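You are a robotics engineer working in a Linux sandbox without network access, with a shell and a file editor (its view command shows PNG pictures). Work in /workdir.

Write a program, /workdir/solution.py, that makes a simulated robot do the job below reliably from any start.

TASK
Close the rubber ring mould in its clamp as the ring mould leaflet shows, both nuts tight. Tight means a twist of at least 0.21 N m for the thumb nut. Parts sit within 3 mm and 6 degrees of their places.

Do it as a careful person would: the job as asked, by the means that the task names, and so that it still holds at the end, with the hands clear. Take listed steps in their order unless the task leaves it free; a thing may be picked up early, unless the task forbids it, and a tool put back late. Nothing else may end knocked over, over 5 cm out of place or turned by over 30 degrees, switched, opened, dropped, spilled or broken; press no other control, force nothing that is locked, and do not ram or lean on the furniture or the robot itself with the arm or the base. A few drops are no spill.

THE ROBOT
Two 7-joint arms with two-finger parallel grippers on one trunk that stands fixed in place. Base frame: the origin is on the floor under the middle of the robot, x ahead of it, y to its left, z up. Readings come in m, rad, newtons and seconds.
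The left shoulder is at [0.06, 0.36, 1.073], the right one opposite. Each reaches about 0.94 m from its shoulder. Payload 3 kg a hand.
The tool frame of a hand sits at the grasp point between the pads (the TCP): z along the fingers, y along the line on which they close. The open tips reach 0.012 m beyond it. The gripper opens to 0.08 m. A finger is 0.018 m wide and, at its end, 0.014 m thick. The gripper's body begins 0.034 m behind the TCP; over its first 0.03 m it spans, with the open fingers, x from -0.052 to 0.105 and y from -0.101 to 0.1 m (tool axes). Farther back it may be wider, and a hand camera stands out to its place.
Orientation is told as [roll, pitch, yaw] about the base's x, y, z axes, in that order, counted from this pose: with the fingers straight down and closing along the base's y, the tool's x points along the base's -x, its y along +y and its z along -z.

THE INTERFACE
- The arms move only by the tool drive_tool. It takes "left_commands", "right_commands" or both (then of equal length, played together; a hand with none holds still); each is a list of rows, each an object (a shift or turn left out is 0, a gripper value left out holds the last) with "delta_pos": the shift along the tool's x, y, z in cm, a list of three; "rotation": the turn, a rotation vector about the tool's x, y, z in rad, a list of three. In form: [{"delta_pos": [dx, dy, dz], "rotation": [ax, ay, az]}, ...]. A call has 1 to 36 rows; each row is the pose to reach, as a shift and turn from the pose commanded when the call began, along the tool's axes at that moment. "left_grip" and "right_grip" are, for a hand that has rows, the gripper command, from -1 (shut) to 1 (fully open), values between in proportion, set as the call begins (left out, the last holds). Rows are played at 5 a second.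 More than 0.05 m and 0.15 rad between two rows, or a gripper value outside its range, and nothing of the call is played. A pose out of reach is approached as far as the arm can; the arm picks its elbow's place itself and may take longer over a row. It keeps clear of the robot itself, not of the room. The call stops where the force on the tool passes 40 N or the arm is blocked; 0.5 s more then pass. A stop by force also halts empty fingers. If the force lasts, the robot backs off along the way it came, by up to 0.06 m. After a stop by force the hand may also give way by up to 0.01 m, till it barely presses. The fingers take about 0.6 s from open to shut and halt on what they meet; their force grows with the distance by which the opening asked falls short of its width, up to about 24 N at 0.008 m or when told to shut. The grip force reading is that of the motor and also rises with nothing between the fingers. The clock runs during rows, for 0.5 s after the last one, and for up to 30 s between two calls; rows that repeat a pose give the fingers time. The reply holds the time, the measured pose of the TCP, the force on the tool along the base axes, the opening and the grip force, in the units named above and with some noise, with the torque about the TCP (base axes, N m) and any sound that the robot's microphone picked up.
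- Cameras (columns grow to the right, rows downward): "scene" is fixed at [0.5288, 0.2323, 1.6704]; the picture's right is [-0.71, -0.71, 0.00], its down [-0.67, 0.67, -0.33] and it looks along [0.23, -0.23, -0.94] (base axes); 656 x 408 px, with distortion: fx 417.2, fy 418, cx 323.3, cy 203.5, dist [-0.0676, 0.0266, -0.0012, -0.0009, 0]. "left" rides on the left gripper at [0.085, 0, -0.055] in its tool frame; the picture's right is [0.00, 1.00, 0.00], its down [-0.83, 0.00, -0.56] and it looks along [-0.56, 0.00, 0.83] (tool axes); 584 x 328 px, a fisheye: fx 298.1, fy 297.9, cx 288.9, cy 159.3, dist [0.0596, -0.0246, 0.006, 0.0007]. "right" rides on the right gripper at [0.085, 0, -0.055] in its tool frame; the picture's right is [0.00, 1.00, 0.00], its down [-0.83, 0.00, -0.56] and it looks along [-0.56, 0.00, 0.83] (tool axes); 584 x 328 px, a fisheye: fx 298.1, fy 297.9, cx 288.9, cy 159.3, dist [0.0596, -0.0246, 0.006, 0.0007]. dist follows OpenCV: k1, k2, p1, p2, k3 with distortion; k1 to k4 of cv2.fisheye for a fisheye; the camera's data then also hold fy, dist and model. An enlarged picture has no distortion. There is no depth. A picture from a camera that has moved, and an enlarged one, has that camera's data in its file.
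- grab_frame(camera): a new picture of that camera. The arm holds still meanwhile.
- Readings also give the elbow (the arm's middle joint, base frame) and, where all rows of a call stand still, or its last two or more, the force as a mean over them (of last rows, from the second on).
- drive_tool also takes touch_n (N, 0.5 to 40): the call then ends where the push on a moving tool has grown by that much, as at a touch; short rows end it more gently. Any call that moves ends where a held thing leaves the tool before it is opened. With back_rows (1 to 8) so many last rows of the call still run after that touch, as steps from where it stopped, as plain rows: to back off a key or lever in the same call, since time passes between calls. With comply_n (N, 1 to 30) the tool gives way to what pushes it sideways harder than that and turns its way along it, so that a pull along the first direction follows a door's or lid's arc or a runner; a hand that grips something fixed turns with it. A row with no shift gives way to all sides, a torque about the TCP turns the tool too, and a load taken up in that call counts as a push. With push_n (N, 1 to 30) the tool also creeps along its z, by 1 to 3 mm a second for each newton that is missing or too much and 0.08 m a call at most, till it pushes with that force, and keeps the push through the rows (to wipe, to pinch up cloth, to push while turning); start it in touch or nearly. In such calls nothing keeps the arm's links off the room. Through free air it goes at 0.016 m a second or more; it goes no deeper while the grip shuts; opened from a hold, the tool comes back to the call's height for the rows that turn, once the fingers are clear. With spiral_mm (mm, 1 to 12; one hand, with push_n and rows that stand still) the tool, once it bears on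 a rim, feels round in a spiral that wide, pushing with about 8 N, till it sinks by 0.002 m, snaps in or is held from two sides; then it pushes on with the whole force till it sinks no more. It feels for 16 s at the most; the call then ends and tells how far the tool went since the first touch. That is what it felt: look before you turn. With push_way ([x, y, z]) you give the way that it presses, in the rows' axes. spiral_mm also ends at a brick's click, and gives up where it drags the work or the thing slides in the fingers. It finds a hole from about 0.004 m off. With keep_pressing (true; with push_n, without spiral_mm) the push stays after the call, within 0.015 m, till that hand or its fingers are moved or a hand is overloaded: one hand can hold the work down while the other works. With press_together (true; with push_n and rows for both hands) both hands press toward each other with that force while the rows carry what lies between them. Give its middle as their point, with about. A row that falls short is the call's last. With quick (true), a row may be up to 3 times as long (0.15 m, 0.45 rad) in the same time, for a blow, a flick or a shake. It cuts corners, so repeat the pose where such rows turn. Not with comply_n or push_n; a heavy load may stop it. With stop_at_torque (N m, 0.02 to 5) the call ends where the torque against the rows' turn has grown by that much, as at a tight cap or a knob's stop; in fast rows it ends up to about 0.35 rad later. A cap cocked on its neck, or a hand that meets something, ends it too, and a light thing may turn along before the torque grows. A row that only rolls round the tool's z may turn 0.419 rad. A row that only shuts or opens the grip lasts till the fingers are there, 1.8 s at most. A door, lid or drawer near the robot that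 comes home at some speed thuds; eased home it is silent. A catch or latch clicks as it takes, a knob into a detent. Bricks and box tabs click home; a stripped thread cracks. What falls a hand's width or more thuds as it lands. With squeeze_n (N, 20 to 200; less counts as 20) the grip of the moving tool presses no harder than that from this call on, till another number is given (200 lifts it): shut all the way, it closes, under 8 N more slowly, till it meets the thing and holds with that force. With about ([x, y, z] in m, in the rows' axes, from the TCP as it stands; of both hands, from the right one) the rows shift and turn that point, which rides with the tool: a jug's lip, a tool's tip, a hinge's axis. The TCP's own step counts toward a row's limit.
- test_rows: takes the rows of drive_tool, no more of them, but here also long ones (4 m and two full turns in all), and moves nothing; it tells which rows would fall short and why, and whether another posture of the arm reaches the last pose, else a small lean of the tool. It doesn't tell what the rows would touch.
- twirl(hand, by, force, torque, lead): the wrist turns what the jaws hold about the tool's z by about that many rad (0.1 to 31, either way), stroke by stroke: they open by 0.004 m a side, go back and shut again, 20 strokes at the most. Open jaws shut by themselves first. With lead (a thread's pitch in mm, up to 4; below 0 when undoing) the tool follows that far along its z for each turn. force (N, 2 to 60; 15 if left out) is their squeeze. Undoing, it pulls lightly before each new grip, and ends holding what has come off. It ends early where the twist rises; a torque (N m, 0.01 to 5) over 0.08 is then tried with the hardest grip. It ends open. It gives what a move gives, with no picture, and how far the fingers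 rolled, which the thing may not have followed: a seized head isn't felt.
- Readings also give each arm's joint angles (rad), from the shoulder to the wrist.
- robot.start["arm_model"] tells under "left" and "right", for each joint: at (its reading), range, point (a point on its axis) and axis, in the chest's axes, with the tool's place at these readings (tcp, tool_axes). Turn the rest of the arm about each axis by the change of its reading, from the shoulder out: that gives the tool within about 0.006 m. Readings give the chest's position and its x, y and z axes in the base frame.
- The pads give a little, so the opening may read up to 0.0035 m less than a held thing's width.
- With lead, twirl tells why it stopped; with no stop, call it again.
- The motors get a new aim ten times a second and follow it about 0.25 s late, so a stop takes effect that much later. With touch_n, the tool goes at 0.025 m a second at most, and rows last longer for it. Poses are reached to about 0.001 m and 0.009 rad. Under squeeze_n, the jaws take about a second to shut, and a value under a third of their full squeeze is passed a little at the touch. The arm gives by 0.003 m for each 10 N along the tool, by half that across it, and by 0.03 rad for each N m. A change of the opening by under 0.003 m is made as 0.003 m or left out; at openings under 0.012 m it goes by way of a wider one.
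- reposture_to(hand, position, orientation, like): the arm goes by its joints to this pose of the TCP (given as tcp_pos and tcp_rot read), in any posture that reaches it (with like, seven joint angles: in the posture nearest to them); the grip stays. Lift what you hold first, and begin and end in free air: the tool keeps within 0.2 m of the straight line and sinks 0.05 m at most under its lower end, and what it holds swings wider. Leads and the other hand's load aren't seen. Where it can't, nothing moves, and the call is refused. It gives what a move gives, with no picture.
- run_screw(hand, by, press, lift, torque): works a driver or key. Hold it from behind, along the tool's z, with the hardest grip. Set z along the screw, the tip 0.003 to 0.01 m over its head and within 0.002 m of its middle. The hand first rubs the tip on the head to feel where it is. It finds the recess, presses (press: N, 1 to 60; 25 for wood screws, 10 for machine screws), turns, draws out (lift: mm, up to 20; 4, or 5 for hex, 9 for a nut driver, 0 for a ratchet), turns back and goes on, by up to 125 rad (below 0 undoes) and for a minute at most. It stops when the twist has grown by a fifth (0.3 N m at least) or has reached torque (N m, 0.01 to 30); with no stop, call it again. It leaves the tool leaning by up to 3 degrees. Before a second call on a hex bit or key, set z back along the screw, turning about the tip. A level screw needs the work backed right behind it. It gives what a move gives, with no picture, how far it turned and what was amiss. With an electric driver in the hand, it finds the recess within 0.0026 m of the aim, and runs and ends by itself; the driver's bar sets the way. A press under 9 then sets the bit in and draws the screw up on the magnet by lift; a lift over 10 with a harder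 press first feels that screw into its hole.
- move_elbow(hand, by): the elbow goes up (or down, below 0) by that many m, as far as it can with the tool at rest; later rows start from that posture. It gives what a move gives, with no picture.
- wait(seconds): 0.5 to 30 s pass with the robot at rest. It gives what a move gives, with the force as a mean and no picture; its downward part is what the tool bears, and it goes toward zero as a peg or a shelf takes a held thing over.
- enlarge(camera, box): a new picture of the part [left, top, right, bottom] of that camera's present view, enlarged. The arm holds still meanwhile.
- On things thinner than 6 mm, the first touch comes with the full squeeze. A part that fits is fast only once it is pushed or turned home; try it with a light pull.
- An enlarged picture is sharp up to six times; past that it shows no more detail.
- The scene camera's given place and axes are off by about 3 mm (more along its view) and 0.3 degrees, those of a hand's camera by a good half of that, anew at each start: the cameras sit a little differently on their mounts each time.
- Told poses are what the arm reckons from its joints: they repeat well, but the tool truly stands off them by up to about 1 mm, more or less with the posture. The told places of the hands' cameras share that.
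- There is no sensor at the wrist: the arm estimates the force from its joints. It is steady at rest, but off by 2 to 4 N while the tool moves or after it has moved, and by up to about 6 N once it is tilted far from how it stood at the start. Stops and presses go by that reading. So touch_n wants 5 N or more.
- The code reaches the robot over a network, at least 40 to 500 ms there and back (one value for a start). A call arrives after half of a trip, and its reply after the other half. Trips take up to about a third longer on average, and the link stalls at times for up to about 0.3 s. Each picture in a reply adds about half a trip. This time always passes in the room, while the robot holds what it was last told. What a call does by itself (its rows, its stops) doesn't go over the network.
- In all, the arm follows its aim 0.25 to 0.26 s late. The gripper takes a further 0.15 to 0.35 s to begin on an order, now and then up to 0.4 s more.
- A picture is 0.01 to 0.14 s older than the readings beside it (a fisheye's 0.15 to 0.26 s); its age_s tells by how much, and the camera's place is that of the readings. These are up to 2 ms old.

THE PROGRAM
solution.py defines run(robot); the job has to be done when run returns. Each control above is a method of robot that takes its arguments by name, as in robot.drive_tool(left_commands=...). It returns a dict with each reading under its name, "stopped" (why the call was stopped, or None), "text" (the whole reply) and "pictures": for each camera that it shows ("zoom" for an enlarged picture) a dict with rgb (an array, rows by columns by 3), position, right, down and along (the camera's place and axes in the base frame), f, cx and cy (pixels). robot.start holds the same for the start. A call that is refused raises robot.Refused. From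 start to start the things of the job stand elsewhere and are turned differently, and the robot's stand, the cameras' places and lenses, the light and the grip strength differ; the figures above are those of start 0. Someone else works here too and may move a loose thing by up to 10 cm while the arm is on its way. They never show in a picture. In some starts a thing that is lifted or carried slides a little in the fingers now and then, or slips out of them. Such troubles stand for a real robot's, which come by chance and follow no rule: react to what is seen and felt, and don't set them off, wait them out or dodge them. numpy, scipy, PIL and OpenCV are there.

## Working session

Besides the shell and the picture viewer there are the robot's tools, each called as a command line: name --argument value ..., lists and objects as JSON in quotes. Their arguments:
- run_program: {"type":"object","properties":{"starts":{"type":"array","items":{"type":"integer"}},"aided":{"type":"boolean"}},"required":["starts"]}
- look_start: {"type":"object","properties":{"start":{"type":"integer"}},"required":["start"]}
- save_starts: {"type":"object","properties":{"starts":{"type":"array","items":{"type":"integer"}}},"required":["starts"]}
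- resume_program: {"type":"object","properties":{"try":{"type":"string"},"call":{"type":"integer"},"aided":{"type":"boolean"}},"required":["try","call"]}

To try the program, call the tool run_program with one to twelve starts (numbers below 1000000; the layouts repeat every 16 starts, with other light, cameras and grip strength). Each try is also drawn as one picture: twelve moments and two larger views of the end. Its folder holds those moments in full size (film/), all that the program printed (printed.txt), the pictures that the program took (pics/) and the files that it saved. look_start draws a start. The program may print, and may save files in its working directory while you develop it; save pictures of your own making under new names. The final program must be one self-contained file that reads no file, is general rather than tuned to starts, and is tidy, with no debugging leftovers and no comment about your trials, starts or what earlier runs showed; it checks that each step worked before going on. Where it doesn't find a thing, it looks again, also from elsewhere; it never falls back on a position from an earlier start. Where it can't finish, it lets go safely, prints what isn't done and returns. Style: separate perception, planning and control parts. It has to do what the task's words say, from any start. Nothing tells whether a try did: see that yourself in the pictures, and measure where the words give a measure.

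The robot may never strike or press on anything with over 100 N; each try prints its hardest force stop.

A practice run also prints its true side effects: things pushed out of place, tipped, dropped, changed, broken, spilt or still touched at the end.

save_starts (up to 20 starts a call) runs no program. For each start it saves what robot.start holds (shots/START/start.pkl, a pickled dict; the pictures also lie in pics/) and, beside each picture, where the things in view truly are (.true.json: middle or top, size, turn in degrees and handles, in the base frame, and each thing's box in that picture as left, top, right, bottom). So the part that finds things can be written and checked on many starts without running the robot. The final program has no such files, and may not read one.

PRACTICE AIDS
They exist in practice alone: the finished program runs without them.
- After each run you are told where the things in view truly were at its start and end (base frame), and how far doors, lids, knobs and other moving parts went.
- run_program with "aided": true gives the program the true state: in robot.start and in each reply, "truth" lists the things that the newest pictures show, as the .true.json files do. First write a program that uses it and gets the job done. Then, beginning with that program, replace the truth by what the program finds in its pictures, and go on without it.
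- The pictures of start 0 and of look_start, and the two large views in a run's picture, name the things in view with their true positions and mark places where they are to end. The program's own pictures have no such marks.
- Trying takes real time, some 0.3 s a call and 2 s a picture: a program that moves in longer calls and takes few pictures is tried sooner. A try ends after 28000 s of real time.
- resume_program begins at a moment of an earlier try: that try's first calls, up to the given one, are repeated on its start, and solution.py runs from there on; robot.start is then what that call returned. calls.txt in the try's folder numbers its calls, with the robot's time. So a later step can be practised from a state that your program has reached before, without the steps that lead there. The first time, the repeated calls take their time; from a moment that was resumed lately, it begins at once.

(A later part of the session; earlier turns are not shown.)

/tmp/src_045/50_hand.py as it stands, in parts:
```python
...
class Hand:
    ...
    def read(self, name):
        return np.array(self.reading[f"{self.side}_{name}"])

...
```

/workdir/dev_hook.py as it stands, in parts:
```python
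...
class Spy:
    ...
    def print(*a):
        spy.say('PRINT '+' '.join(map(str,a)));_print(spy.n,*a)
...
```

```bash
cd /workdir && cat dev_hook.py lg.sh ev.sh dl.py resume.py fv.py ed.py build.sh; W=200 ./lg.sh 045_start109 176 206
```

```text
# ---------------- dev ----------------
import zlib, pickle, traceback, time, json
np.set_printoptions(precision=1, suppress=True, linewidth=200)
TN={'yellow mould half':'yellow mould half','pink mould half':'pink mould half','pressure plate':'pressure plate','clamp':'mould clamp','slim core':'slim brass core','stout core':'stout brass core','sprue bush':'brass sprue bush','thumb nut':'thumb nut'}
CAP=900
class Spy:
    def __init__(s,robot):
        s.r=robot;s.start=robot.start;s.Refused=robot.Refused;s.n=0;s.truth=robot.start.get('truth');s.t=0;s.log=open('log.txt','w')
    def __getattr__(s,name):
        f=getattr(s.r,name)
        def call(**k):
            if s.n>CAP: raise KeyboardInterrupt('cap')
            r=f(**k);s.n+=1
            if r.get('truth'): s.truth=r['truth']
            s.t=r.get('time',s.t)
            if name!='enlarge':
                side=k.get('hand') or ('left' if 'left_commands' in k else 'right')
                opt={a:(round(b,2) if isinstance(b,float) else b) for a,b in k.items() if 'commands' not in a and a!='push_way'}
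                g=lambda n:np.array(r.get(f'{side}_{n}',0))
                tail=' '.join(l for l in r['text'].split('\n') if not l.startswith(('left_','right_','chest','time','stops so far')) and 'joints allow' not in l)[:400].replace('the force on the tool changed by as much as was asked','TOUCH').split('; the commanded pose now')[0]
                s.say(f"  {name} {side[0]} n={len(k.get(side+'_commands',[]))} {opt} p={g('tcp_pos')*1e3} F={g('contact_force')} Mz={g('moment')[2] if g('moment').size>1 else 0:.2f} w={g('gripper_width')*1e3:.1f}/{g('grip_force'):.0f} j3={g('joint angles')[2]:.2f} j7={g('joint angles')[6]:.2f} ez={g('elbow')[2]:.2f} | {tail}")
            return r
        return call
    def say(s,x): s.log.write(f'{s.n:3d} {s.t:5.0f} {x}\n');s.log.flush()
def terr(spy,shape,pose):
    c=[t for t in (spy.truth or []) if t['name']==TN[shape.name]]
    if not c: return ''
    mid=transform(pose,UP*(0.036 if shape.name=='clamp' else shape.height/2))
    t=min(c,key=lambda t:np.linalg.norm(np.array(t['centre'])-mid))
    return f"err={(mid-t['centre'])*1e3} {np.degrees(wrapped(yaw_of(pose)-np.radians(t['yaw']),2*np.pi if shape.name=='clamp' else shape.period)) if shape.period else 0:.1f}"
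VIEWS=[];LAST=[None,None]
def install(spy):
    global fit_pose
    _fit=fit_pose
    def fit(views,shape,pose,leeway,others=(),*a,**k):
        p,s=_fit(views,shape,pose,leeway,others,*a,**k)
        if not QUIET: 
            spy.say(f"    fit {shape.name} v{len(views)} sup={s:.2f} d={pose_difference(p,pose)[:3]*1e3} r={np.degrees(pose_difference(p,pose)[3:])} {terr(spy,shape,p)}")
            v=views[-1]
            if LAST[0]!=spy.n: LAST[:]=spy.n,cv2.imencode('.jpg',v.rgb,[1,88])[1]
            VIEWS.append((spy.n,dict(n=spy.n,jpg=LAST[1],f=v.focal,c=v.centre,camera=v.camera,name=shape.name,p0=pose,p=p,s=s,
                px=v.project(transform(p,visible_edges(v,shape,p,others)[:,:3])).astype(np.float32)),shape,pose,p,s))
        return p,s
    fit_pose=fit
    def wrap(cls,name,quiet=False,show=lambda *a:''):
        f=getattr(cls,name)
        def g(self,*a,**k):
            if quiet: QUIET.append(1)
            else: spy.say(f'{name} {show(*a)}')
            try: r=f(self,*a,**k)
            finally:
                if quiet: QUIET.pop()
            if quiet: spy.say(f'{name} -> {[t.name for t in r] if isinstance(r,list) else r}')
            return r
        setattr(cls,name,g)
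    wrap(Scene,'survey',True);wrap(Scene,'label_share',True);wrap(Job,'calibrate',True)
    _ml=Job.measure_load
    def ml(self,hand,place):
        b=hand.pose@hand.load_pose;_ml(self,hand,place);a=hand.pose@hand.load_pose
        spy.say(f'    MEAS slid={pose_difference(a,b)[:3]*1e3} off={pose_difference(a,place.pose)[:3]*1e3} r={np.degrees(pose_difference(a,place.pose)[3:])}')
    Job.measure_load=ml
    _fp=Scene.find_in_place
    def fp(self,thing,place,view,tol):
        k=len(VIEWS);r=_fp(self,thing,place,view,tol)
        spy.say(f"    INPLACE {thing.name} {r} mounted={thing in self.mounted} {[(round(float(v[4][2,3]-place.pose[2,3])*1e3,1),round(float(np.degrees(lean_of(v[4])))),round(v[5],2)) for v in VIEWS[k:k+2]+VIEWS[-1:]]}");return r
    Scene.find_in_place=fp
    _id=Scene.identify
    def idf(self,view,spot,suspect):
        QUIET.append(1);r=_id(self,view,spot,suspect);QUIET.pop()
        spy.say(f"    IDENT {suspect.name} {r} {[(t.name,t.position*1e3,round(np.degrees(lean_of(t.pose))),terr(spy,t.shape,t.pose)) for t in self.loose if t.shape.is_round and t.pose is not None]}");return r
    Scene.identify=idf
    _fa=Scene.find_astray
    def fa(self,thing,views,spot):
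        QUIET.append(1);r=_fa(self,thing,views,spot);QUIET.pop()
        spy.say(f"    ASTRAY {thing.name} v{len(views)} spot={spot[:2]*1e3} {r} "+(f"mid={transform(thing.pose,UP*thing.shape.height/2)*1e3} lean={np.degrees(lean_of(thing.pose)):.0f} roll={np.degrees(np.arcsin(thing.pose[2,1])):.0f} {terr(spy,thing.shape,thing.pose)} " if r else '')+str([(t['centre'],t['tilt']) for t in (spy.truth or []) if t['name']==TN[thing.name]]))
        if r: fit_pose(views,thing.shape,thing.pose,ON_TABLE,self.bodies([thing]))
        return r
    Scene.find_astray=fa
    _st=Scene.set_table
    def st(self,z): spy.say(f'    TABLE {self.table*1e3:.1f} -> {z*1e3:.1f}');_st(self,z)
    Scene.set_table=st
    _sv=Job.surviving
    @contextmanager
    def sv(self):
        with _sv(self):
            try: yield
            except Trouble: raise
            except Exception:
                spy.say(traceback.format_exc());print('UNEXPECTED');raise
    Job.surviving=sv
    _fm=fit_mount
    def fm(*a):
        r=_fm(*a);spy.say(f'    MOUNT {r[0][:3,3]*1e3} {np.degrees(rotation_vector(r[0]))*10} z={r[1][2,3]*1e3:.1f} sup={r[2]:.2f}');return r
    globals()['fit_mount']=fm
    _un=Scene.update_nut
    def un(self,nut,view):
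        QUIET.append(1);ok=_un(self,nut,view);QUIET.pop()
        p,s=fit_pose([view],NUT,nut.pose,ON_STUD,self.bodies_near(nut.position,[nut]))
        spy.say(f"    NUT ok={ok} play={self.play_under(nut)*1e3:.2f} {[(t['name'][:5],t['foot_top_z'],t['tilt'],t['yaw']) for t in (spy.truth or []) if ('nut' in t['name'] or 'plate' in t['name']) and t['centre'][2]>.78]}")
        return ok
    Scene.update_nut=un
    wrap(Job,'carry_out',show=lambda m:f"{m.thing.name} {m.side} cost={m.cost:.1f} host={m.place.host and m.place.host.name} tilt={[round(np.pi-lean_of(t),2) for t in m.tools]}")
    for n in('drag','slide','press_from_above','line_up','push_home','let_go','read_label','run_down','fasten','put_back','tighten','withdraw'):
        if hasattr(Job,n): wrap(Job,n,show=lambda *a:' '.join(str(x) for x in a if isinstance(x,Exception)))
QUIET=[]
def dump():
    pickle.dump([v[1] for v in VIEWS],open('fits.pkl','wb'))
STATES={};RESUME=None
def things(job): return [job.scene.clamp]+job.scene.parts
def checkpoint(job,spy,start):
    sc=job.scene;T=things(job)
    STATES[spy.n]=zlib.compress(pickle.dumps(dict(poses=[t.pose for t in T],lost=[t.lost_at for t in T],mounted=[T.index(t) for t in sc.mounted],table=sc.table,clutter=sc.clutter.astype(np.float16),bare=np.packbits(sc.bare),
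        mounts={s:h.mount_error for s,h in job.hands.items()},flags={k:v for k,v in vars(job).items() if isinstance(v,(bool,str,int,float))},start=start)),1)
def restore(job,st,spy):
    sc=job.scene;T=things(job)
    for t,p in zip(T,st['poses']): t.pose=p
    for t,p in zip(T,st.get('lost',())): t.lost_at=p
    sc.mounted=[T[i] for i in st['mounted']];sc.table=st['table'];sc.clutter=st['clutter'].astype(np.float32)
    sc.bare=np.unpackbits(st['bare']).reshape(Grid.SHAPE)>0
    for s,h in job.hands.items(): h.mount_error=st['mounts'][s];h.reading=spy.r.start
    vars(job).update(st['flags']);job.calibrated=True
def run(robot):
    global print
    import zlib,base64
    spy=Spy(robot);install(spy)
    _print=print
    def print(*a):
        spy.say('PRINT '+' '.join(map(str,a)));_print(spy.n,*a)
    if RESUME:
        spy.n,st=pickle.loads(zlib.decompress(base64.b64decode(RESUME)));start=st['start']
        spy.start=dict(start,pictures={s:dict(p,rgb=np.zeros((328,584,3),np.uint8)) for s,p in start['pictures'].items()})
    else:
        start={k:v for k,v in robot.start.items() if k not in('truth','pictures')}
        start['pictures']={s:{k:v for k,v in robot.start['pictures'][s].items() if k!='rgb'} for s in('left','right')}
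    job=Job(spy)
    for name in('carry_out','slide','fasten','drag','run_down','tighten','take_stock','search_for'):
        def w(name=name,f=getattr(Job,name,None)):
            def g(self,*a,**k):
                self.scene.clutter is None or checkpoint(self,spy,start);return f(self,*a,**k)
            return g
        if hasattr(Job,name): setattr(Job,name,w())
    try:
        if RESUME:
            restore(job,st,spy)
            _s=Job.survey;_g=Job.get_clear
            def skip(self): Job.survey=_s;Job.get_clear=_g
            Job.survey=skip;Job.get_clear=lambda self:None
        if 'chaos' in globals(): chaos(job,spy)
        if 'experiment' in globals(): experiment(job,spy)
        else: job.run()
    except BaseException as e:
        spy.say(traceback.format_exc());print('EXC',repr(e))
        if job.scene.clutter is not None: checkpoint(job,spy,start)
    dump();open('states.z','wb').write(zlib.compress(pickle.dumps(STATES),1))
#!/bin/bash
# usage: lg.sh run from-call [to-call]
awk -v a=$2 -v b=${3:-9999} '$1+0>=a && $1+0<=b && $1 ~ /^[0-9]+$/ || /Trouble|Lost|Error/' runs/$1/log.txt | sed "s/drive_tool //;s/ mould half//;s/'//g;s/  */ /g" | cut -c1-${W:-200}
#!/bin/bash
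# usage: ev.sh run [from] [to]
W=400 ./lg.sh $1 ${2:-0} ${3:-9999} | sed -E "s/stops so far: [0-9]+, the hardest at [0-9]+ N//" | grep -E "carry_out|IDENT|ASTRAY|CHAOS|TABLE|repost|PRINT|NUT|twirl|spiral|drag|Error|survey -> \[[a-z]" | sed -E 's/hand: (right|left), //;s/, lead: 1.25//;s/F=[^|]*//;s/\(press, \[[^]]*\], /(/;s/\(thumb, \[([^,]*),[^]]*\], /(\1 /g;s/the twist at the wrist rose to the torque asked for/ROSE/;s/np.float64//;s/fingers rolled//;s/ n=0//' | cut -c1-${W:-150}
import pickle,sys,glob,json,time
for f in sorted(glob.glob('/workdir/src/[0-4]*.py')): exec(compile(open(f).read(),f,'exec'))
from mont import mont
np.set_printoptions(precision=2,suppress=True,linewidth=170)
def cam(p):
    A=np.array([p['right'],p['down'],p['along']]).T; U,_,V=np.linalg.svd(A); return make_pose(p['position'],U@V)
def draw(v,sh,pose,oth=(),im=None,col=(255,0,0)):
    im=v.rgb.copy() if im is None else im;e=visible_edges(v,sh,pose,oth)
    for p in v.project(transform(pose,e[:,:3])): cv2.circle(im,(int(p[0]*8),int(p[1]*8)),7,col,-1,cv2.LINE_AA,3)
    return im
NAMES={'yellow mould half':YELLOW,'pink mould half':PINK,'pressure plate':PLATE,'mould clamp':CLAMP,'slim brass core':SLIM,'stout brass core':STOUT,'brass sprue bush':BUSH,'thumb nut':NUT}
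def truth(s):
    T={}
    for c in('scene','left','right'):
        for t in json.load(open(f'/workdir/shots/{s%16}/pics/000_{c}.true.json'))['things']: T[(t['name'],tuple(t['centre']))]=t
    return [(NAMES[t['name']],flat_pose(*t['centre'][:2],.74,np.radians(t['yaw']))) for t in T.values() if t['name'] in NAMES]

def survey_log(s):
    return pickle.load(open(glob.glob(f'/workdir/runs/00[89]_start{16+s}/log.pkl')[0],'rb'))[0]
def views_of(log): return [View(e['pic'],cam(e['pic']),[(hand_solids(e['width']),e['tool'])]) for e in log]
CAM_ON_TOOL=make_pose((0.085,0,-0.055),Rotation.from_matrix(np.array([[0,1,0],[-.829,0,-.559],[-.559,0,.829]]).T).as_matrix())
def run_views(run,width=0.08):
    out=[]
    for f in sorted(glob.glob(f'/workdir/runs/{run}/pics/*_zoom.png')):
        j=json.load(open(f[:-3]+'json'));j['rgb']=cv2.imread(f)[...,::-1]
        c=cam(j);out.append(View(j,c,[(hand_solids(width),c@inverse(CAM_ON_TOOL))]))
    return out
def call_views(run,width=0.08):
    calls=[int(l.split()[0]) for l in open(f'/workdir/runs/{run}/calls.txt') if 'enlarge' in l]
    F=sorted(glob.glob(f'/workdir/runs/{run}/pics/*_zoom.png'),key=lambda f:int(f.split('/')[-1].split('_')[0]))
    calls=calls[-len(F):]
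    def get(n,mount=np.eye(4),width=width):
        f=F[calls.index(n)];j=json.load(open(f[:-3]+'json'));j['rgb']=cv2.imread(f)[...,::-1]
        c=cam(j);return View(j,c@mount,[(hand_solids(width),c@inverse(CAM_ON_TOOL))])
    return calls,get
import zlib
def load(run,n=None):
    S=pickle.loads(zlib.decompress(open(f'/workdir/runs/{run}/states.z','rb').read()))
    n=max(k for k in S if n is None or k<=n);st=S[n]
    if isinstance(st,bytes): st=pickle.loads(zlib.decompress(st))
    sc=Scene();T=[sc.clamp]+sc.parts
    for t,p in zip(T,st['poses']): t.pose=p
    sc.mounted=[T[i] for i in st['mounted']];sc.table=st['table'];sc.clutter=st['clutter'].astype(np.float32)
    sc.bare=np.unpackbits(st['bare']).reshape(Grid.SHAPE)>0
    s=st['start']
    P=Planner(sc,{side:Reach(s['arm_model'][side],np.array(s['chest position'])) for side in('right','left')})
    sides={};side=None
    for l in open(f'/workdir/runs/{run}/log.txt'):
        w=l.split()
        if len(w)>3 and w[2] in('drive_tool','reposture_to','twirl'): sides[int(w[0])+1]=sides[int(w[0])+2]={'l':'left','r':'right'}[w[3]],float(l.split(' w=')[1].split('/')[0])/1e3
    try: calls,g=call_views(run)
    except Exception: calls,g=[],None
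    def views(a,b=None): return [g(c,st['mounts'][sides[c][0]],sides[c][1]) for c in calls if a<=c<=(b or a)]
    return sc,P,views
import sys,pickle,zlib,base64,glob
run,n=sys.argv[1],int(sys.argv[2])
S=pickle.loads(zlib.decompress(open(f'/workdir/runs/{run}/states.z','rb').read()));print(sorted(S))
if isinstance(S[n],bytes): S[n]=pickle.loads(zlib.decompress(S[n]))
src=''.join(open(f).read() for f in sorted(glob.glob('/workdir/src/*.py')))+open('/workdir/dev_hook.py').read()
src+="\nRESUME=%r\n"%base64.b64encode(zlib.compress(pickle.dumps((n,S[n])))).decode()
for f in sys.argv[3:]: src+=open(f).read()
open('/workdir/solution.py','w').write(src)
import sys,pickle,cv2,numpy as np,glob
from mont import mont
def pic(e,raw=False):
    im=cv2.imdecode(e['jpg'],1).copy()
    if not raw:
        for p in e['px']: cv2.circle(im,(int(p[0]*8),int(p[1]*8)),8,(255,0,0),-1,cv2.LINE_AA,3)
    cv2.putText(im,f"{e['n']} {e['name']} {e['s']:.2f}",(5,18),0,.6,(255,255,255),2);return im
if __name__=='__main__':
    L=[]
    for a in sys.argv[1:]:
        run,ns=a.split(':');F=pickle.load(open(glob.glob(f'runs/{run}*/fits.pkl')[0] if '_' not in run else f'runs/{run}/fits.pkl','rb'))
        for n in ns.split(','):
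            raw=n.endswith('r');n=n.rstrip('r');n,k=(n.split('.')+['0'])[:2]
            L.append(pic([e for e in F if e['n']==int(n)][int(k)],raw))
    mont(L,'v/a.png',min(3,len(L)),1 if len(L)<7 else .8)
def sub(f,a,b):
    f='/workdir/'+f;s=open(f).read();assert s.count(a)==1,(f,a,s.count(a));open(f,'w').write(s.replace(a,b))
def between(f,a,b,new):
    f='/workdir/'+f;s=open(f).read();i=s.index(a);j=s.index(b,i) if b else len(s);open(f,'w').write(s[:i]+new+s[j:])
#!/bin/bash
cd /workdir
cat src/*.py > solution.py
if [ "$1" != final ]; then cat dev_hook.py >> solution.py; fi
python -m py_compile solution.py
176 386 fit clamp v1 sup=0.80 d=[-0. 0.6 -0.2] r=[ 0. -0. -0.] 
176 386 fit clamp v1 sup=0.82 d=[-0. -0. -0.] r=[ 0. 0. -0.] 
176 386 fit pink v1 sup=1.00 d=[ 1.1 -0.1 -0.2] r=[ 0. 0. -0.2] 
176 386 fit pink v1 sup=1.00 d=[ 1.1 -0.1 -2.6] r=[ 0. 0. -0.2] 
176 386 fit pink v1 sup=1.00 d=[ 1.1 -0.2 -5.1] r=[ 0. 0. -0.2] 
176 386 fit pink v1 sup=0.18 d=[-0.2 0.4 -2.1] r=[-0. -0. -0.3] 
176 386 fit pink v1 sup=0.16 d=[-1.2 0.7 -0.6] r=[-0. -0. -0.3] 
176 386 fit pink v1 sup=0.24 d=[-1.3 2.6 -1.3] r=[-0. -0. -0.4] 
176 386 fit pink v1 sup=0.14 d=[-0.1 -0. 0.9] r=[-0. -0. -0.4] 
176 386 INPLACE pink True mounted=True [(-0.2, 0, 1.0), (-0.1, 0, 1.0), (15.9, 0, 0.14)]
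176 386 carry_out pressure plate right cost=0.0 host=clamp tilt=[0.0, 0.0]
177 390 r n=13 {right_grip: 0.5} p=[515.5 186.1 800. ] F=[ 0.6 2.1 -0.5] Mz=0.04 w=60.8/0 j3=0.35 j7=-0.78 ez=1.21 | 
178 390 fit pressure plate v1 sup=1.00 d=[0.5 0.8 0.2] r=[0. 0. 0.1] 
179 393 r n=7 {} p=[516.4 186.9 766.2] F=[-0.3 1.4 0.3] Mz=0.16 w=60.8/0 j3=0.34 j7=-0.78 ez=1.19 | 
180 394 r n=4 {touch_n: 7.0} p=[517. 187.8 754.7] F=[1.3 1.9 2. ] Mz=0.12 w=60.8/0 j3=0.33 j7=-0.78 ez=1.18 | 
181 396 r n=1 {right_grip: -1.0} p=[516.8 187.7 754.5] F=[0.7 0.6 2.5] Mz=0.16 w=51.7/36 j3=0.34 j7=-0.78 ez=1.18 | 
181 396 line_up 
182 398 r n=4 {} p=[517.6 187.4 769.4] F=[-0.4 1.4 -2.9] Mz=0.06 w=51.7/36 j3=0.34 j7=-0.78 ez=1.19 | 
183 401 r n=11 {} p=[586.9 24. 879.1] F=[ 0.9 0.9 -2.7] Mz=-0.05 w=51.7/37 j3=0.30 j7=-0.64 ez=1.30 | 
184 401 fit clamp v1 sup=0.86 d=[ 0.7 -0.1 0.1] r=[-0. -0. -0.] 
184 401 fit clamp v1 sup=0.87 d=[-0.7 -0.1 -0.1] r=[ 0. 0. -0.1] 
184 401 fit pink v1 sup=1.00 d=[ 0.2 0. -0.1] r=[ 0. 0. -0.3] 
185 404 r n=8 {} p=[695.4 5.1 841.9] F=[ 0.8 0.7 -1.9] Mz=-0.06 w=51.7/36 j3=0.26 j7=-0.76 ez=1.22 | 
186 404 fit pressure plate v1 sup=0.96 d=[-0. 0.1 0.4] r=[-0.3 -0.1 0.1] 
186 404 fit clamp v1 sup=1.00 d=[ 0. 0.2 -0. ] r=[-0. -0. 0.2] 
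186 404 MEAS slid=[-0. 0.1 0.4] off=[-0.1 -0.2 43.7] r=[-0.1 -0.1 -0.3]
186 404 push_home 
187 406 r n=3 {} p=[695.5 4.9 830.7] F=[ 1.7 2.8 -2.1] Mz=0.00 w=51.7/36 j3=0.26 j7=-0.76 ez=1.21 | 
188 409 r n=11 {touch_n: 7.0} p=[695.8 5.8 806.4] F=[1. 1.9 1.9] Mz=0.11 w=51.7/36 j3=0.25 j7=-0.76 ez=1.20 | stopped in row 11 (right hand): TOUCH
189 409 fit pressure plate v1 sup=0.99 d=[ 0.1 -0.2 -0.1] r=[ 0.2 -0.1 0. ] 
189 409 fit clamp v1 sup=0.78 d=[ 0.2 -0.2 -0.2] r=[ 0. 0. -0.1] 
189 409 fit clamp v1 sup=0.81 d=[ 0. 0. -0.1] r=[ 0. 0. -0.] 
189 409 MEAS slid=[ 0.1 -0.2 -0.1] off=[0.3 0.4 8.4] r=[ 0.1 -0.2 0.3]
189 409 let_go 
190 412 r n=1 {right_grip: 0.5} p=[695.7 5.9 806.4] F=[1. 1.9 1. ] Mz=0.13 w=59.6/0 j3=0.25 j7=-0.76 ez=1.20 | 
191 414 r n=8 {} p=[695.5 5.7 851.7] F=[ 1.1 2.3 -2.2] Mz=-0.17 w=59.6/0 j3=0.26 j7=-0.77 ez=1.22 | 
192 414 fit clamp v1 sup=0.86 d=[0.1 0.1 0.3] r=[-0. -0. 0.1] 
192 414 fit clamp v1 sup=0.86 d=[-0. -0. 0.] r=[0. 0. 0.] 
192 414 fit pressure plate v1 sup=0.38 d=[-1.9 0.9 -0.7] r=[-0. -0. 0.3] 
192 414 fit pressure plate v1 sup=0.90 d=[0.3 0.5 5.5] r=[ 0. -0. 0.2] 
192 414 fit pressure plate v1 sup=0.90 d=[0.3 0.5 3. ] r=[ 0. -0. 0.2] 
192 414 fit pressure plate v1 sup=0.90 d=[0.3 0.5 0.5] r=[ 0. -0. 0.2] 
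192 414 fit pressure plate v1 sup=0.90 d=[ 0.3 0.5 -2. ] r=[ 0. -0. 0.2] 
192 414 fit pressure plate v1 sup=0.90 d=[ 0.3 0.5 -4.5] r=[ 0. -0. 0.2] 
192 414 fit pressure plate v1 sup=0.48 d=[-2. -0.5 1.5] r=[ 0. -0. 0.1] 
192 414 fit pressure plate v1 sup=0.48 d=[-2. -0.5 -1. ] r=[ 0. -0. 0.1] 
192 414 fit pressure plate v1 sup=0.39 d=[-0. -1.9 3.8] r=[ 0. -0. 0.] 
192 414 fit pressure plate v1 sup=0.32 d=[0.4 0.4 1.3] r=[ 0. -0. -0.] 
192 414 fit pressure plate v1 sup=0.32 d=[ 0.4 0.4 -1.2] r=[ 0. -0. -0.] 
192 414 fit pressure plate v1 sup=0.32 d=[ 0.4 0.4 -3.7] r=[ 0. -0. -0.] 
192 414 INPLACE pressure plate True mounted=True [(-0.7, 0, 0.38), (8.0, 0, 0.9), (23.8, 0, 0.32)]
193 417 r n=8 {right_grip: -1.0} p=[699.7 30.2 849.1] F=[ 0. 1.4 -1. ] Mz=0.02 w=0.0/28 j3=0.20 j7=-0.41 ez=1.20 | 
194 420 r n=7 {} p=[700.2 30.6 818.1] F=[0.8 2.6 0.9] Mz=0.07 w=0.0/28 j3=0.19 j7=-0.41 ez=1.19 | 
195 422 r n=9 {touch_n: 18.0} p=[699.5 29.9 812. ] F=[-4.8 -0.8 11.2] Mz=0.04 w=0.0/28 j3=0.19 j7=-0.41 ez=1.18 | 
196 425 r n=8 {} p=[699.3 29.9 850.4] F=[ 0.3 1.4 -1.1] Mz=-0.20 w=0.0/28 j3=0.19 j7=-0.41 ez=1.21 | 
197 426 r n=3 {} p=[700.3 30.1 857.2] F=[ 1.1 1.3 -0.4] Mz=-0.22 w=0.0/28 j3=0.20 j7=-0.41 ez=1.21 | 
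198 426 fit pressure plate v1 sup=0.91 d=[-0.1 0.3 7.3] r=[-0. -0. 0.1] 
198 426 fit clamp v1 sup=0.54 d=[-0.2 -0.6 0.7] r=[-0. 0. 0.1] 
198 426 fit clamp v1 sup=0.76 d=[-0.1 0. -0.1] r=[-0. 0. 0.] 
198 426 fit pressure plate v1 sup=0.41 d=[ 0.2 0.5 -0.1] r=[-0. 0. -0.] 
198 426 carry_out thumb nut right cost=0.0 host=clamp tilt=[0.0, 0.0]
199 430 r n=13 {right_grip: -0.07} p=[ 731.8 -115.9 801.2] F=[ 0.6 0.4 -1.8] Mz=0.05 w=37.0/0 j3=0.32 j7=-1.39 ez=1.21 | 
200 430 fit thumb nut v1 sup=0.94 d=[-0.2 -0.7 0.6] r=[0. 0. 1.9] 
200 430 fit thumb nut v1 sup=0.94 d=[-0.2 -0.7 0.6] r=[ 0. 0. -13.1] 
201 433 r n=4 {} p=[ 732.5 -116.9 773. ] F=[1.4 1.1 0.7] Mz=0.08 w=37.0/0 j3=0.31 j7=-1.42 ez=1.19 | 
202 435 r n=6 {touch_n: 7.0} p=[ 731.8 -116.9 758. ] F=[-0.3 2.3 0.8] Mz=-0.10 w=37.0/0 j3=0.30 j7=-1.42 ez=1.18 | 
203 436 r n=1 {right_grip: -1.0} p=[ 731.7 -116.9 757.9] F=[-0.2 2.1 0.8] Mz=-0.09 w=28.0/36 j3=0.30 j7=-1.42 ez=1.18 | 
203 436 line_up 
204 438 r n=4 {} p=[ 732.3 -116.5 772.3] F=[ 0.4 2.2 -1.1] Mz=-0.02 w=27.2/36 j3=0.31 j7=-1.42 ez=1.19 | 
205 441 r n=11 {} p=[619.7 -44.8 867.2] F=[ 1.9 2.1 -1.8] Mz=-0.17 w=27.2/36 j3=0.40 j7=-1.23 ez=1.29 | 
206 441 fit pressure plate v1 sup=0.38 d=[ 3.1 -0.2 0.8] r=[ 0. -0. -0.1] 
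206 441 fit pressure plate v1 sup=0.74 d=[-0.3 -2.6 8.4] r=[1.4 0.5 0.3] 
206 441 fit pressure plate v1 sup=0.99 d=[0.4 0.7 5.7] r=[ 2.2 -0.3 -0. ] 
206 441 fit pressure plate v1 sup=0.99 d=[0.4 0.7 3.7] r=[ 4.2 -0.6 -0. ] 
206 441 fit pressure plate v1 sup=0.99 d=[0.4 0.7 1.7] r=[ 6.2 -0.9 -0. ] 
206 441 fit pressure plate v1 sup=0.99 d=[ 0.4 0.7 -0.3] r=[ 8.2 -1.2 -0. ] 
206 441 fit pressure plate v1 sup=0.99 d=[ 0.4 0.7 -2.3] r=[10.3 -1.5 -0. ] 
206 441 fit pressure plate v1 sup=0.58 d=[ 1.8 7.7 -5.4] r=[11.8 -5. 0.3] 
206 441 fit pressure plate v1 sup=0.74 d=[-0.3 -2.6 6.4] r=[-0.7 0.9 0.3] 
206 441 fit pressure plate v1 sup=0.99 d=[0.4 0.7 3.7] r=[ 0.1 0.1 -0. ] 
206 441 fit pressure plate v1 sup=0.99 d=[0.4 0.7 1.7] r=[ 2.2 -0.3 -0. ] 
206 441 fit pressure plate v1 sup=0.99 d=[ 0.4 0.7 -0.3] r=[ 4.2 -0.6 -0. ] 
206 441 fit pressure plate v1 sup=0.99 d=[ 0.4 0.7 -2.3] r=[ 6.2 -0.9 -0. ] 
206 441 fit pressure plate v1 sup=0.73 d=[ 0.6 1.3 -4.7] r=[ 8.3 -1.8 0.1] 
206 441 fit pressure plate v1 sup=0.98 d=[ 0.4 0.7 -6.3] r=[10.3 -1.5 -0. ] 
206 441 fit pressure plate v1 sup=0.71 d=[-1. -3.4 6.2] r=[-2.8 5. 0.3] 
206 441 fit pressure plate v1 sup=0.98 d=[0.4 0.7 1.7] r=[-1.9 0.4 -0. ] 
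206 441 fit pressure plate v1 sup=0.99 d=[ 0.4 0.7 -0.3] r=[ 0.1 0.1 -0. ] 
206 441 fit pressure plate v1 sup=0.99 d=[ 0.4 0.7 -2.3] r=[ 2.2 -0.3 -0. ] 
206 441 fit pressure plate v1 sup=0.99 d=[ 0.4 0.7 -4.3] r=[ 4.2 -0.6 -0. ] 
206 441 fit pressure plate v1 sup=0.88 d=[ 0.3 0.6 -6.2] r=[ 6.2 -0.8 -0. ] 
206 441 fit pressure plate v1 sup=0.49 d=[ 1.5 5.9 -9.2] r=[ 6.3 -1.3 -0.7] 
206 441 fit pressure plate v1 sup=0.98 d=[0.4 0.7 1.7] r=[-5.9 1. -0. ] 
206 441 fit pressure plate v1 sup=0.99 d=[ 0.4 0.7 -0.3] r=[-3.9 0.7 -0. ] 
206 441 fit pressure plate v1 sup=0.99 d=[ 0.4 0.7 -2.3] r=[-1.9 0.4 -0. ] 
206 441 fit pressure plate v1 sup=0.99 d=[ 0.4 0.7 -4.3] r=[ 0.1 0.1 -0. ] 
206 441 fit pressure plate v1 sup=0.98 d=[ 0.4 0.7 -6.3] r=[ 2.2 -0.2 -0. ] 
206 441 fit pressure plate v1 sup=0.99 d=[ 0.4 0.7 -8.3] r=[ 4.2 -0.6 -0. ] 
206 441 fit pressure plate v1 sup=0.96 d=[ 0.4 0.7 -10.3] r=[ 6.2 -0.9 -0. ] 
206 441 fit pressure plate v1 sup=0.71 d=[-1. -3.4 2.2] r=[-6.8 5.6 0.4] 
206 441 fit pressure plate v1 sup=0.71 d=[-1. -3.4 0.2] r=[-4.8 5.3 0.4] 
206 441 fit pressure plate v1 sup=0.99 d=[ 0.4 0.7 -4.3] r=[-3.9 0.7 -0. ] 
206 441 fit pressure plate v1 sup=0.46 d=[ 0.7 2.5 -2. ] r=[ 3.6 -0.8 -0.1] 
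206 441 fit pressure plate v1 sup=0.60 d=[ 1.1 6.6 -7.6] r=[ 0.4 1.5 -0. ] 
206 441 fit pressure plate v1 sup=0.46 d=[ 1.1 5.8 -9.6] r=[-0.9 0.4 0. ] 
206 441 fit pressure plate v1 sup=0.33 d=[ 1. -2.4 -1.5] r=[ -1.7 -10.4 0.8] 
206 441 fit pressure plate v1 sup=0.54 d=[ 0.9 3.7 -3.1] r=[-0.4 -0.4 -0.2] 
206 441 fit pressure plate v1 sup=0.54 d=[ 0.9 3.6 -5.1] r=[ 1.6 -0.7 -0.2] 
206 441 fit pressure plate v1 sup=0.46 d=[ 0.7 2.3 -1.7] r=[-0.6 -0.2 -0.1] 
206 441 fit pressure plate v1 sup=0.46 d=[ 0.7 2.1 -3.6] r=[ 1.4 -0.5 -0.1] 
206 441 fit pressure plate v1 sup=0.48 d=[ 0.7 1.7 -5.1] r=[ 3.2 -0.8 -0.1] 
206 441 fit pressure plate v1 sup=0.31 d=[ 0.3 -1. -0.9] r=[ 0.6 -0.7 0. ] 
206 441 fit pressure plate v1 sup=0.29 d=[ 0.7 1.6 -2.1] r=[ 0.9 -0.5 0. ] 
206 441 fit pressure plate v1 sup=0.54 d=[ 0.9 3.6 -5.1] r=[-2.4 -0.1 -0.2] 
206 441 fit pressure plate v1 sup=0.45 d=[ 0.4 0.3 -3.1] r=[-2.6 -0.1 -0.2] 
206 441 fit pressure plate v1 sup=0.47 d=[ 0.7 2. -3.4] r=[-2.7 0.2 -0.1] 
206 441 fit pressure plate v1 sup=0.39 d=[ 0.9 3.6 -5.1] r=[ 2. -0.2 -0.1] 
206 441 fit pressure plate v1 sup=0.35 d=[ 0.2 -1.8 0.1] r=[ 1.6 -0.5 -0.1] 
206 441 fit pressure plate v1 sup=0.27 d=[-1.5 -3.5 2.2] r=[0.3 8.7 0.2] 
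206 441 fit pressure plate v1 sup=0.26 d=[-1. -0.3 0.1] r=[ 1. 8.6 -0. ] 
206 441 PRINT Set back: the plate has moved on its studs.
206 441 put_back 
```

```bash
cd /workdir && cat > /tmp/pl.py <<'E'
import glob,re
for f in sorted(glob.glob('runs/0[2-4]*/log.txt')):
    L=open(f).read().split('\n');on=False;out=[]
    for l in L:
        if 'carry_out' in l:
            on='pressure plate' in l and 'host=clamp' in l;ph=False
        if on and 'push_home' in l: ph=True
        if on and 'MEAS' in l:
            m=re.search(r'off=\[(.*?)\] r=\[(.*?)\]',l);out.append(('' if ph else 'pre')+'['+' '.join(m.group(1).split())+'|'+' '.join(m.group(2).split())+']')
        if on and ph and 'push_n' in l: out.append('SP' if 'spiral' in l else 'P')
        if on and 'let_go' in l: out.append('GO')
        if on and 'hardest' in l and 'stopped' in l and 'TOUCH' not in l: out.append(re.search(r'hardest at \d+',l).group(0))
        if on and 'INPLACE' in l: on=False
    if out: print(f.split('/')[1],' '.join(out)[:260])
E
python /tmp/pl.py | awk 'length($0)>0' | tail -95
```

```text
022_start32 pre[-0.4 -0.2 43.3|-0.3 0.1 0.5] P [0.5 -0.7 0.8|-0.1 0.1 -0.2] GO
022_start33 pre[0.2 -0.1 42.4|0.2 -0.2 -0.6] P [0. 1. -0.2|-0.2 0.1 -0.1] GO
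022_start41 pre[0.4 0.1 42.6|-0.2 0.2 0.1] P [0.8 0.3 0.6|0.1 -0.1 -0.1] GO
022_start43 pre[0.1 -0.8 42.9|0.7 0.1 -0.3] P [-0.2 -0.3 0.3|-1. 0.3 0.3] GO
022_start44 pre[-0.1 -1. 42.8|-0. -0. 0.2] P hardest at 40 [-0.6 -2. 1.1|-0.4 0. -0.1] GO
025_start50 pre[-0.1 -0.3 43.1|-0. 0.1 0.4] P [-0. 0.2 3.3|5.2 1.5 0.2] SP [-0. -1. 0.4|0. -0.9 -0.4] GO
025_start51 pre[0.2 0.4 43.9|0.2 0.2 -0.1] P [0.5 -0.9 0.1|-0.2 0.2 0.2] GO
025_start52 pre[-0.6 -1.1 39.8|0.2 1.7 0.2] P [0. 0.2 0.5|0.4 0.7 0.2] GO
025_start53 pre[-0.8 -1.5 43.1|-0. -0.5 0.1] P [1. 0.6 8.3|-0.1 -0.1 -0.] SP [-0.3 -0.2 1.|-0.3 -0.9 -0.3] GO
025_start54 pre[-0. -1.1 42.4|0.1 -0. -0.3] P [-0.4 -1.6 2.|-0.1 -0.2 -0.1] GO
025_start55 pre[-0.8 -0.9 42.9|0.1 -0.1 -0.3] P
025_start56 pre[-0.7 -0.6 42.|-0.3 -0. -0.3] P [0.9 -0.2 2.7|5.1 -2.1 -0.1] SP [-0.7 -0.5 -0.2|0.2 -0.1 0.2] GO
025_start58 pre[-0.1 0.3 43.|0. -0.2 0.2] P [0.5 -0.6 0.3|-0.1 -0. -0.2] GO
025_start59 pre[0. -0.6 42.9|-0.4 -0.1 0.2] P [0.7 0.1 -0.1|0.1 0.1 -0.] GO
025_start61 pre[0. -0.2 43.4|0.3 -0.2 -0.4] P [0.7 -0. 0.2|-0.3 -0. 0.3] GO
025_start62 pre[0.3 -0.4 42.8|0.2 -0.1 -0.2] P [0.1 0.4 -0.5|0.3 -0.1 -0.1] GO
025_start63 pre[0.5 0.6 43.8|-0.3 -0.4 0.3] P [0.9 -0.1 3.1|5.5 -0.7 -0.2] SP [-0.5 -1.7 0.5|-0.7 -0.3 0.2] GO
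029_start64 pre[0.4 -1.8 43.1|-0.4 -0.3 0.1] [-0.1 -0.3 1.1|-0.5 0. 0.3] GO
029_start69 pre[-0.5 -0.2 42.9|-0. 0. 0.2] [-0.2 -0.6 1.1|-0.2 -0.2 -0.5] GO
029_start70 pre[-0.2 -0.4 42.9|0.1 -0. 0.2] [0.1 0. 3.4|5.1 0.4 0.2] P [0.6 -0.2 3.|5.5 0.6 -0.2] SP [-0.3 -1.1 -0.2|0.2 -0.3 -0.6] GO
029_start79 pre[-0.2 -0.2 43.1|-0.4 -0.2 0.5] [0.1 -1.2 1.6|-0.4 -0.2 -0.2] GO
031_start66 pre[-0.6 -0.8 43.1|0.1 0.1 0.4] [0.1 -0.2 4.1|3.8 1.1 0.] P [0.3 0.3 3.6|4.9 1.4 0.3] SP [-0.4 0.4 0.2|-0.2 0.3 -0.7] GO
031_start67 pre[-0.8 -1.1 42.5|0.2 -0.3 0.1] [0.4 0.4 0.7|0. -0.2 0.] GO
031_start68 pre[-1.2 0.5 43.1|0. 0.1 -0.1] [-0.4 0.2 1.3|-0. 0.3 0.2] GO
031_start71 pre[0.6 0.3 44.|-0.2 0.4 0.1] [-0.4 -0.1 1.5|0. 0.3 0.4] GO
031_start73 pre[-0.7 1.1 42.8|0.1 -0.5 0.5] [1. -0.1 8.|-0. 0.2 0.] P [1. -0.1 8.|-0. 0.1 0.] SP [-0.3 -0.5 -0.3|-0. -0.1 -0.1] GO
031_start74 pre[1. 0.6 43.2|-0. 0. -0.1] [0. 0.1 1.|0. 0.1 -0.2] GO
031_start75 pre[-0.3 0.3 43.8|-0.2 -0.3 -0.3] [0.2 -0.1 1.7|-0.1 -0.3 0.3] GO
031_start76 pre[-0.4 -0.9 43.|0.3 0.3 0.3] [-0.1 -0.1 1.5|-0.6 0. -0.3] GO
031_start77 pre[-0.2 -0.5 43.1|-0.1 -0.2 -0.4] [0.4 0.3 8.5|0.2 0.2 0.1] P [0.5 0.3 8.6|0.2 0.1 0.1] SP [-0.7 -0.7 3.1|-3.9 0.5 0.1] P [-0.3 -0.4 2.5|-3.8 0.6 0.1] [0.7 0.2 8.7|0.2 0.4 -0.2] P [0.8 0.2 8.7|0.2 0.3 -0.1] SP [-0.1 -1.2 3.|-3.8 0.7 0.4] P [0.3 -0.8 2.6|-3.9 
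031_start78 pre[0.5 -0.4 42.3|0. 0.4 0.3] [0.3 0.7 8.3|-0. -0.1 0.1] P [0.3 0.7 8.4|-0. -0.2 0.2] SP [-0.9 -0.4 0.5|-0.4 -0.2 0.2] GO
031_start80 pre[-0.8 0.5 43.|-0.2 0.3 0.4] [0. 0.2 0.7|-0.2 -0.4 -0.4] GO
032_start72 pre[1. -0. 43.3|0.2 0.2 -0.] [-0.4 0.7 1.3|0.2 -0.1 -0.2] GO
036_start81 pre[-0.2 -0.4 42.7|-0.1 -0.1 -0.2] [0.6 0.4 8.5|-0.1 -0.1 0.3] P [0.6 0.4 8.4|-0.1 -0.1 0.3] SP [-1.5 0.2 0.6|-0. 0.4 -0.1] GO
036_start82 pre[-0.4 -0.3 43.7|-0.2 0.3 0.6] [-0.2 0.3 3.6|4.4 1.1 0.] P [0.7 0.3 3.2|4.8 1.4 -0.2] SP [-0.2 0.6 0.2|-0.3 0.2 -0.7] GO
036_start83 pre[0.4 -0.2 41.6|-0.1 0. -0.2] [0.2 0. 1.|0.7 -0.1 0.] GO
036_start84 pre[-0.1 -0.9 43.8|0.4 0.4 -0.1] [0.3 0.2 0.6|-0.3 -0.2 -0.3] GO
036_start86 pre[-0.4 -1.8 43.3|0.2 0. -0.4] [-0.3 -0.8 2.2|-0.7 0.4 0.2] P [-0.1 -0.7 0.7|-1.1 0.7 0.2] GO
036_start88 pre[-0. -0.4 40.2|0.4 -0. -0.] [-0.3 0.4 0.8|-0.2 0.1 0.] GO
038_start83 pre[-0.5 -0.5 43.3|-0.5 0.1 -0.6] [0.8 1.1 1.|0.5 -0.9 0.4] GO
039_start82 pre[-0. -0.6 42.8|-0.1 0.3 0.2] [-0.1 -0.4 0.6|0.2 -0.1 -0.1] GO
039_start88 pre[0.4 -0.4 43.3|0. -0.1 -0.1] [0.2 0.2 1.|-0.3 0.1 0.2] GO
039_start91 pre[-0.5 -1.3 42.8|-0.3 0.1 -0.1] [-0.5 -0.4 1.9|-1.1 0. 0.3] P [0.9 -0.2 0.|-0.4 -0.2 0.1] GO
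039_start92 pre[-0.5 -0.4 43.2|0.5 -0.3 0.3] [0.3 -1.1 1.9|-1.2 -0.2 -0.4] P [0.2 -1.2 1.|-1.8 0. -0.1] SP [-2.3 -2.4 1.1|-1.6 -0.3 -1.7] P [-2.1 -1.1 0.2|-0.3 -0.2 -1.1] GO
041_start108 pre[-0.7 0. 43.2|0.2 0.1 -0.1] [0.4 0.4 3.|4.9 0.3 0.2] P [0.8 0.2 2.7|5.5 0.4 -0.1] SP [-0.7 -1.2 -0.1|-0.1 0.2 -0.2] GO
041_start93 pre[-0.1 -0.9 42.9|-0.3 -0.1 -0.1] [0.4 -0.3 0.7|-0.2 -0.1 -0.] GO
041_start94 pre[-0.6 -0.8 42.5|0.4 -0.2 0.4] [0.2 0.6 8.5|0.2 0.1 0.] P [0.2 0.6 8.6|0.1 -0. 0.1] SP [-1.2 -0.5 0.7|-0.1 0. 0.1] GO
041_start95 pre[0.1 -1.4 43.2|0.3 -0.1 -0.1] [-0.4 0.2 1.|-0.5 0.2 -0.] GO
041_start96 pre[0.3 -0. 42.7|0.1 -0.2 0.1] [-0.5 -0.3 1.1|0.1 0. 0.3] GO
041_start97 pre[-0.5 -0.2 43.2|-0.2 0.3 -0.6] [-0.7 -0. 2.|-0. 0.8 -0.2] GO
041_start98 pre[-1. 0. 42.5|-0.3 0.1 0.4] [-0.1 0.7 7.9|-0. 0.4 0.6] P [0.3 0.8 7.9|-0. 0.2 0.4] SP [-0.6 -0.2 0.5|-0.2 -0.6 0.6] GO
041_start99 pre[-0.2 0.2 43.|0.2 -0. -0.] [1.1 0.2 8.|0.2 0.2 -0.4] P [1. 0.1 8.|0. 0. -0.2] SP [-0.8 0. 6.|1.4 -1.7 -0.6] P [-0.6 -0.9 -0.5|-0.4 -0. -0.4] GO
044_start100 pre[0.1 -1. 42.7|-0.3 -0.1 0.6] [-1.1 0.6 1.6|0.4 1.5 -0.4] GO
044_start101 pre[-0.8 0.1 43.5|0.4 0.4 0.3] [0.2 0.7 3.5|1. 5. -0.2] GO
044_start102 pre[-1.6 0.5 39.1|0.1 0.2 0.4] [0.4 0.8 8.2|0. -0.3 -0.1] GO
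044_start103 pre[-0.2 -1.1 42.5|0.2 0. -0.3] [-1. -0. 1.4|-0.2 1.5 0.1] GO
044_start104 pre[-0.1 -1.3 43.4|0. -0.1 0.1] [-0.2 -1.1 2.4|-0.9 0.3 -0.2] GO
044_start105 pre[0.5 -0.1 42.7|-0.3 -0. 0.3] [-0.3 0.1 0.9|0.2 -0.1 -0.1] GO
044_start106 pre[-0.1 -0.9 38.2|-1.4 -0.3 0.1] [0.5 -0.5 1.4|-0.1 -0.1 0.1] GO
044_start107 pre[0.6 0.5 43.|0.3 -0.2 -0.1] [0.6 -0.2 0.9|0.1 0.2 -0.1] GO
045_start109 pre[-0.1 -0.2 43.7|-0.1 -0.1 -0.3] [0.3 0.4 8.4|0.1 -0.2 0.3] GO
045_start110 pre[-0.5 0.8 42.4|-0.1 0.4 0.3] [-1. -0.3 0.4|-0.2 -0. 0.1] GO
045_start111 pre[-0.5 -0.3 42.4|-0.3 0.1 0.4] [-0. -0.9 1.|-0.1 -0.2 -0.1] GO
045_start112 pre[-0.3 -0.5 41.9|0.3 -0.2 0.3] [-0.5 0.4 0.7|0.4 0. 0.] GO
045_start113 pre[-0.6 -0.2 42.8|-0.2 0.1 0.3] [-0.2 0.4 0.7|0.1 -0. -0.1] GO
045_start114 pre[-0.2 -0.2 39.2|0.2 0.2 -0.1] [-0.4 0.5 0.8|-0. -0.1 0.2] GO
045_start115 pre[0.5 0.7 42.5|-0.3 0.3 0.5] [-0.3 -0.2 1.4|-0. -0.5 -0.4] GO
045_start124 pre[0.1 0.3 44.1|-0.8 0. 0.] [0.3 -0.1 5.3|2.5 0. -0.] GO
```

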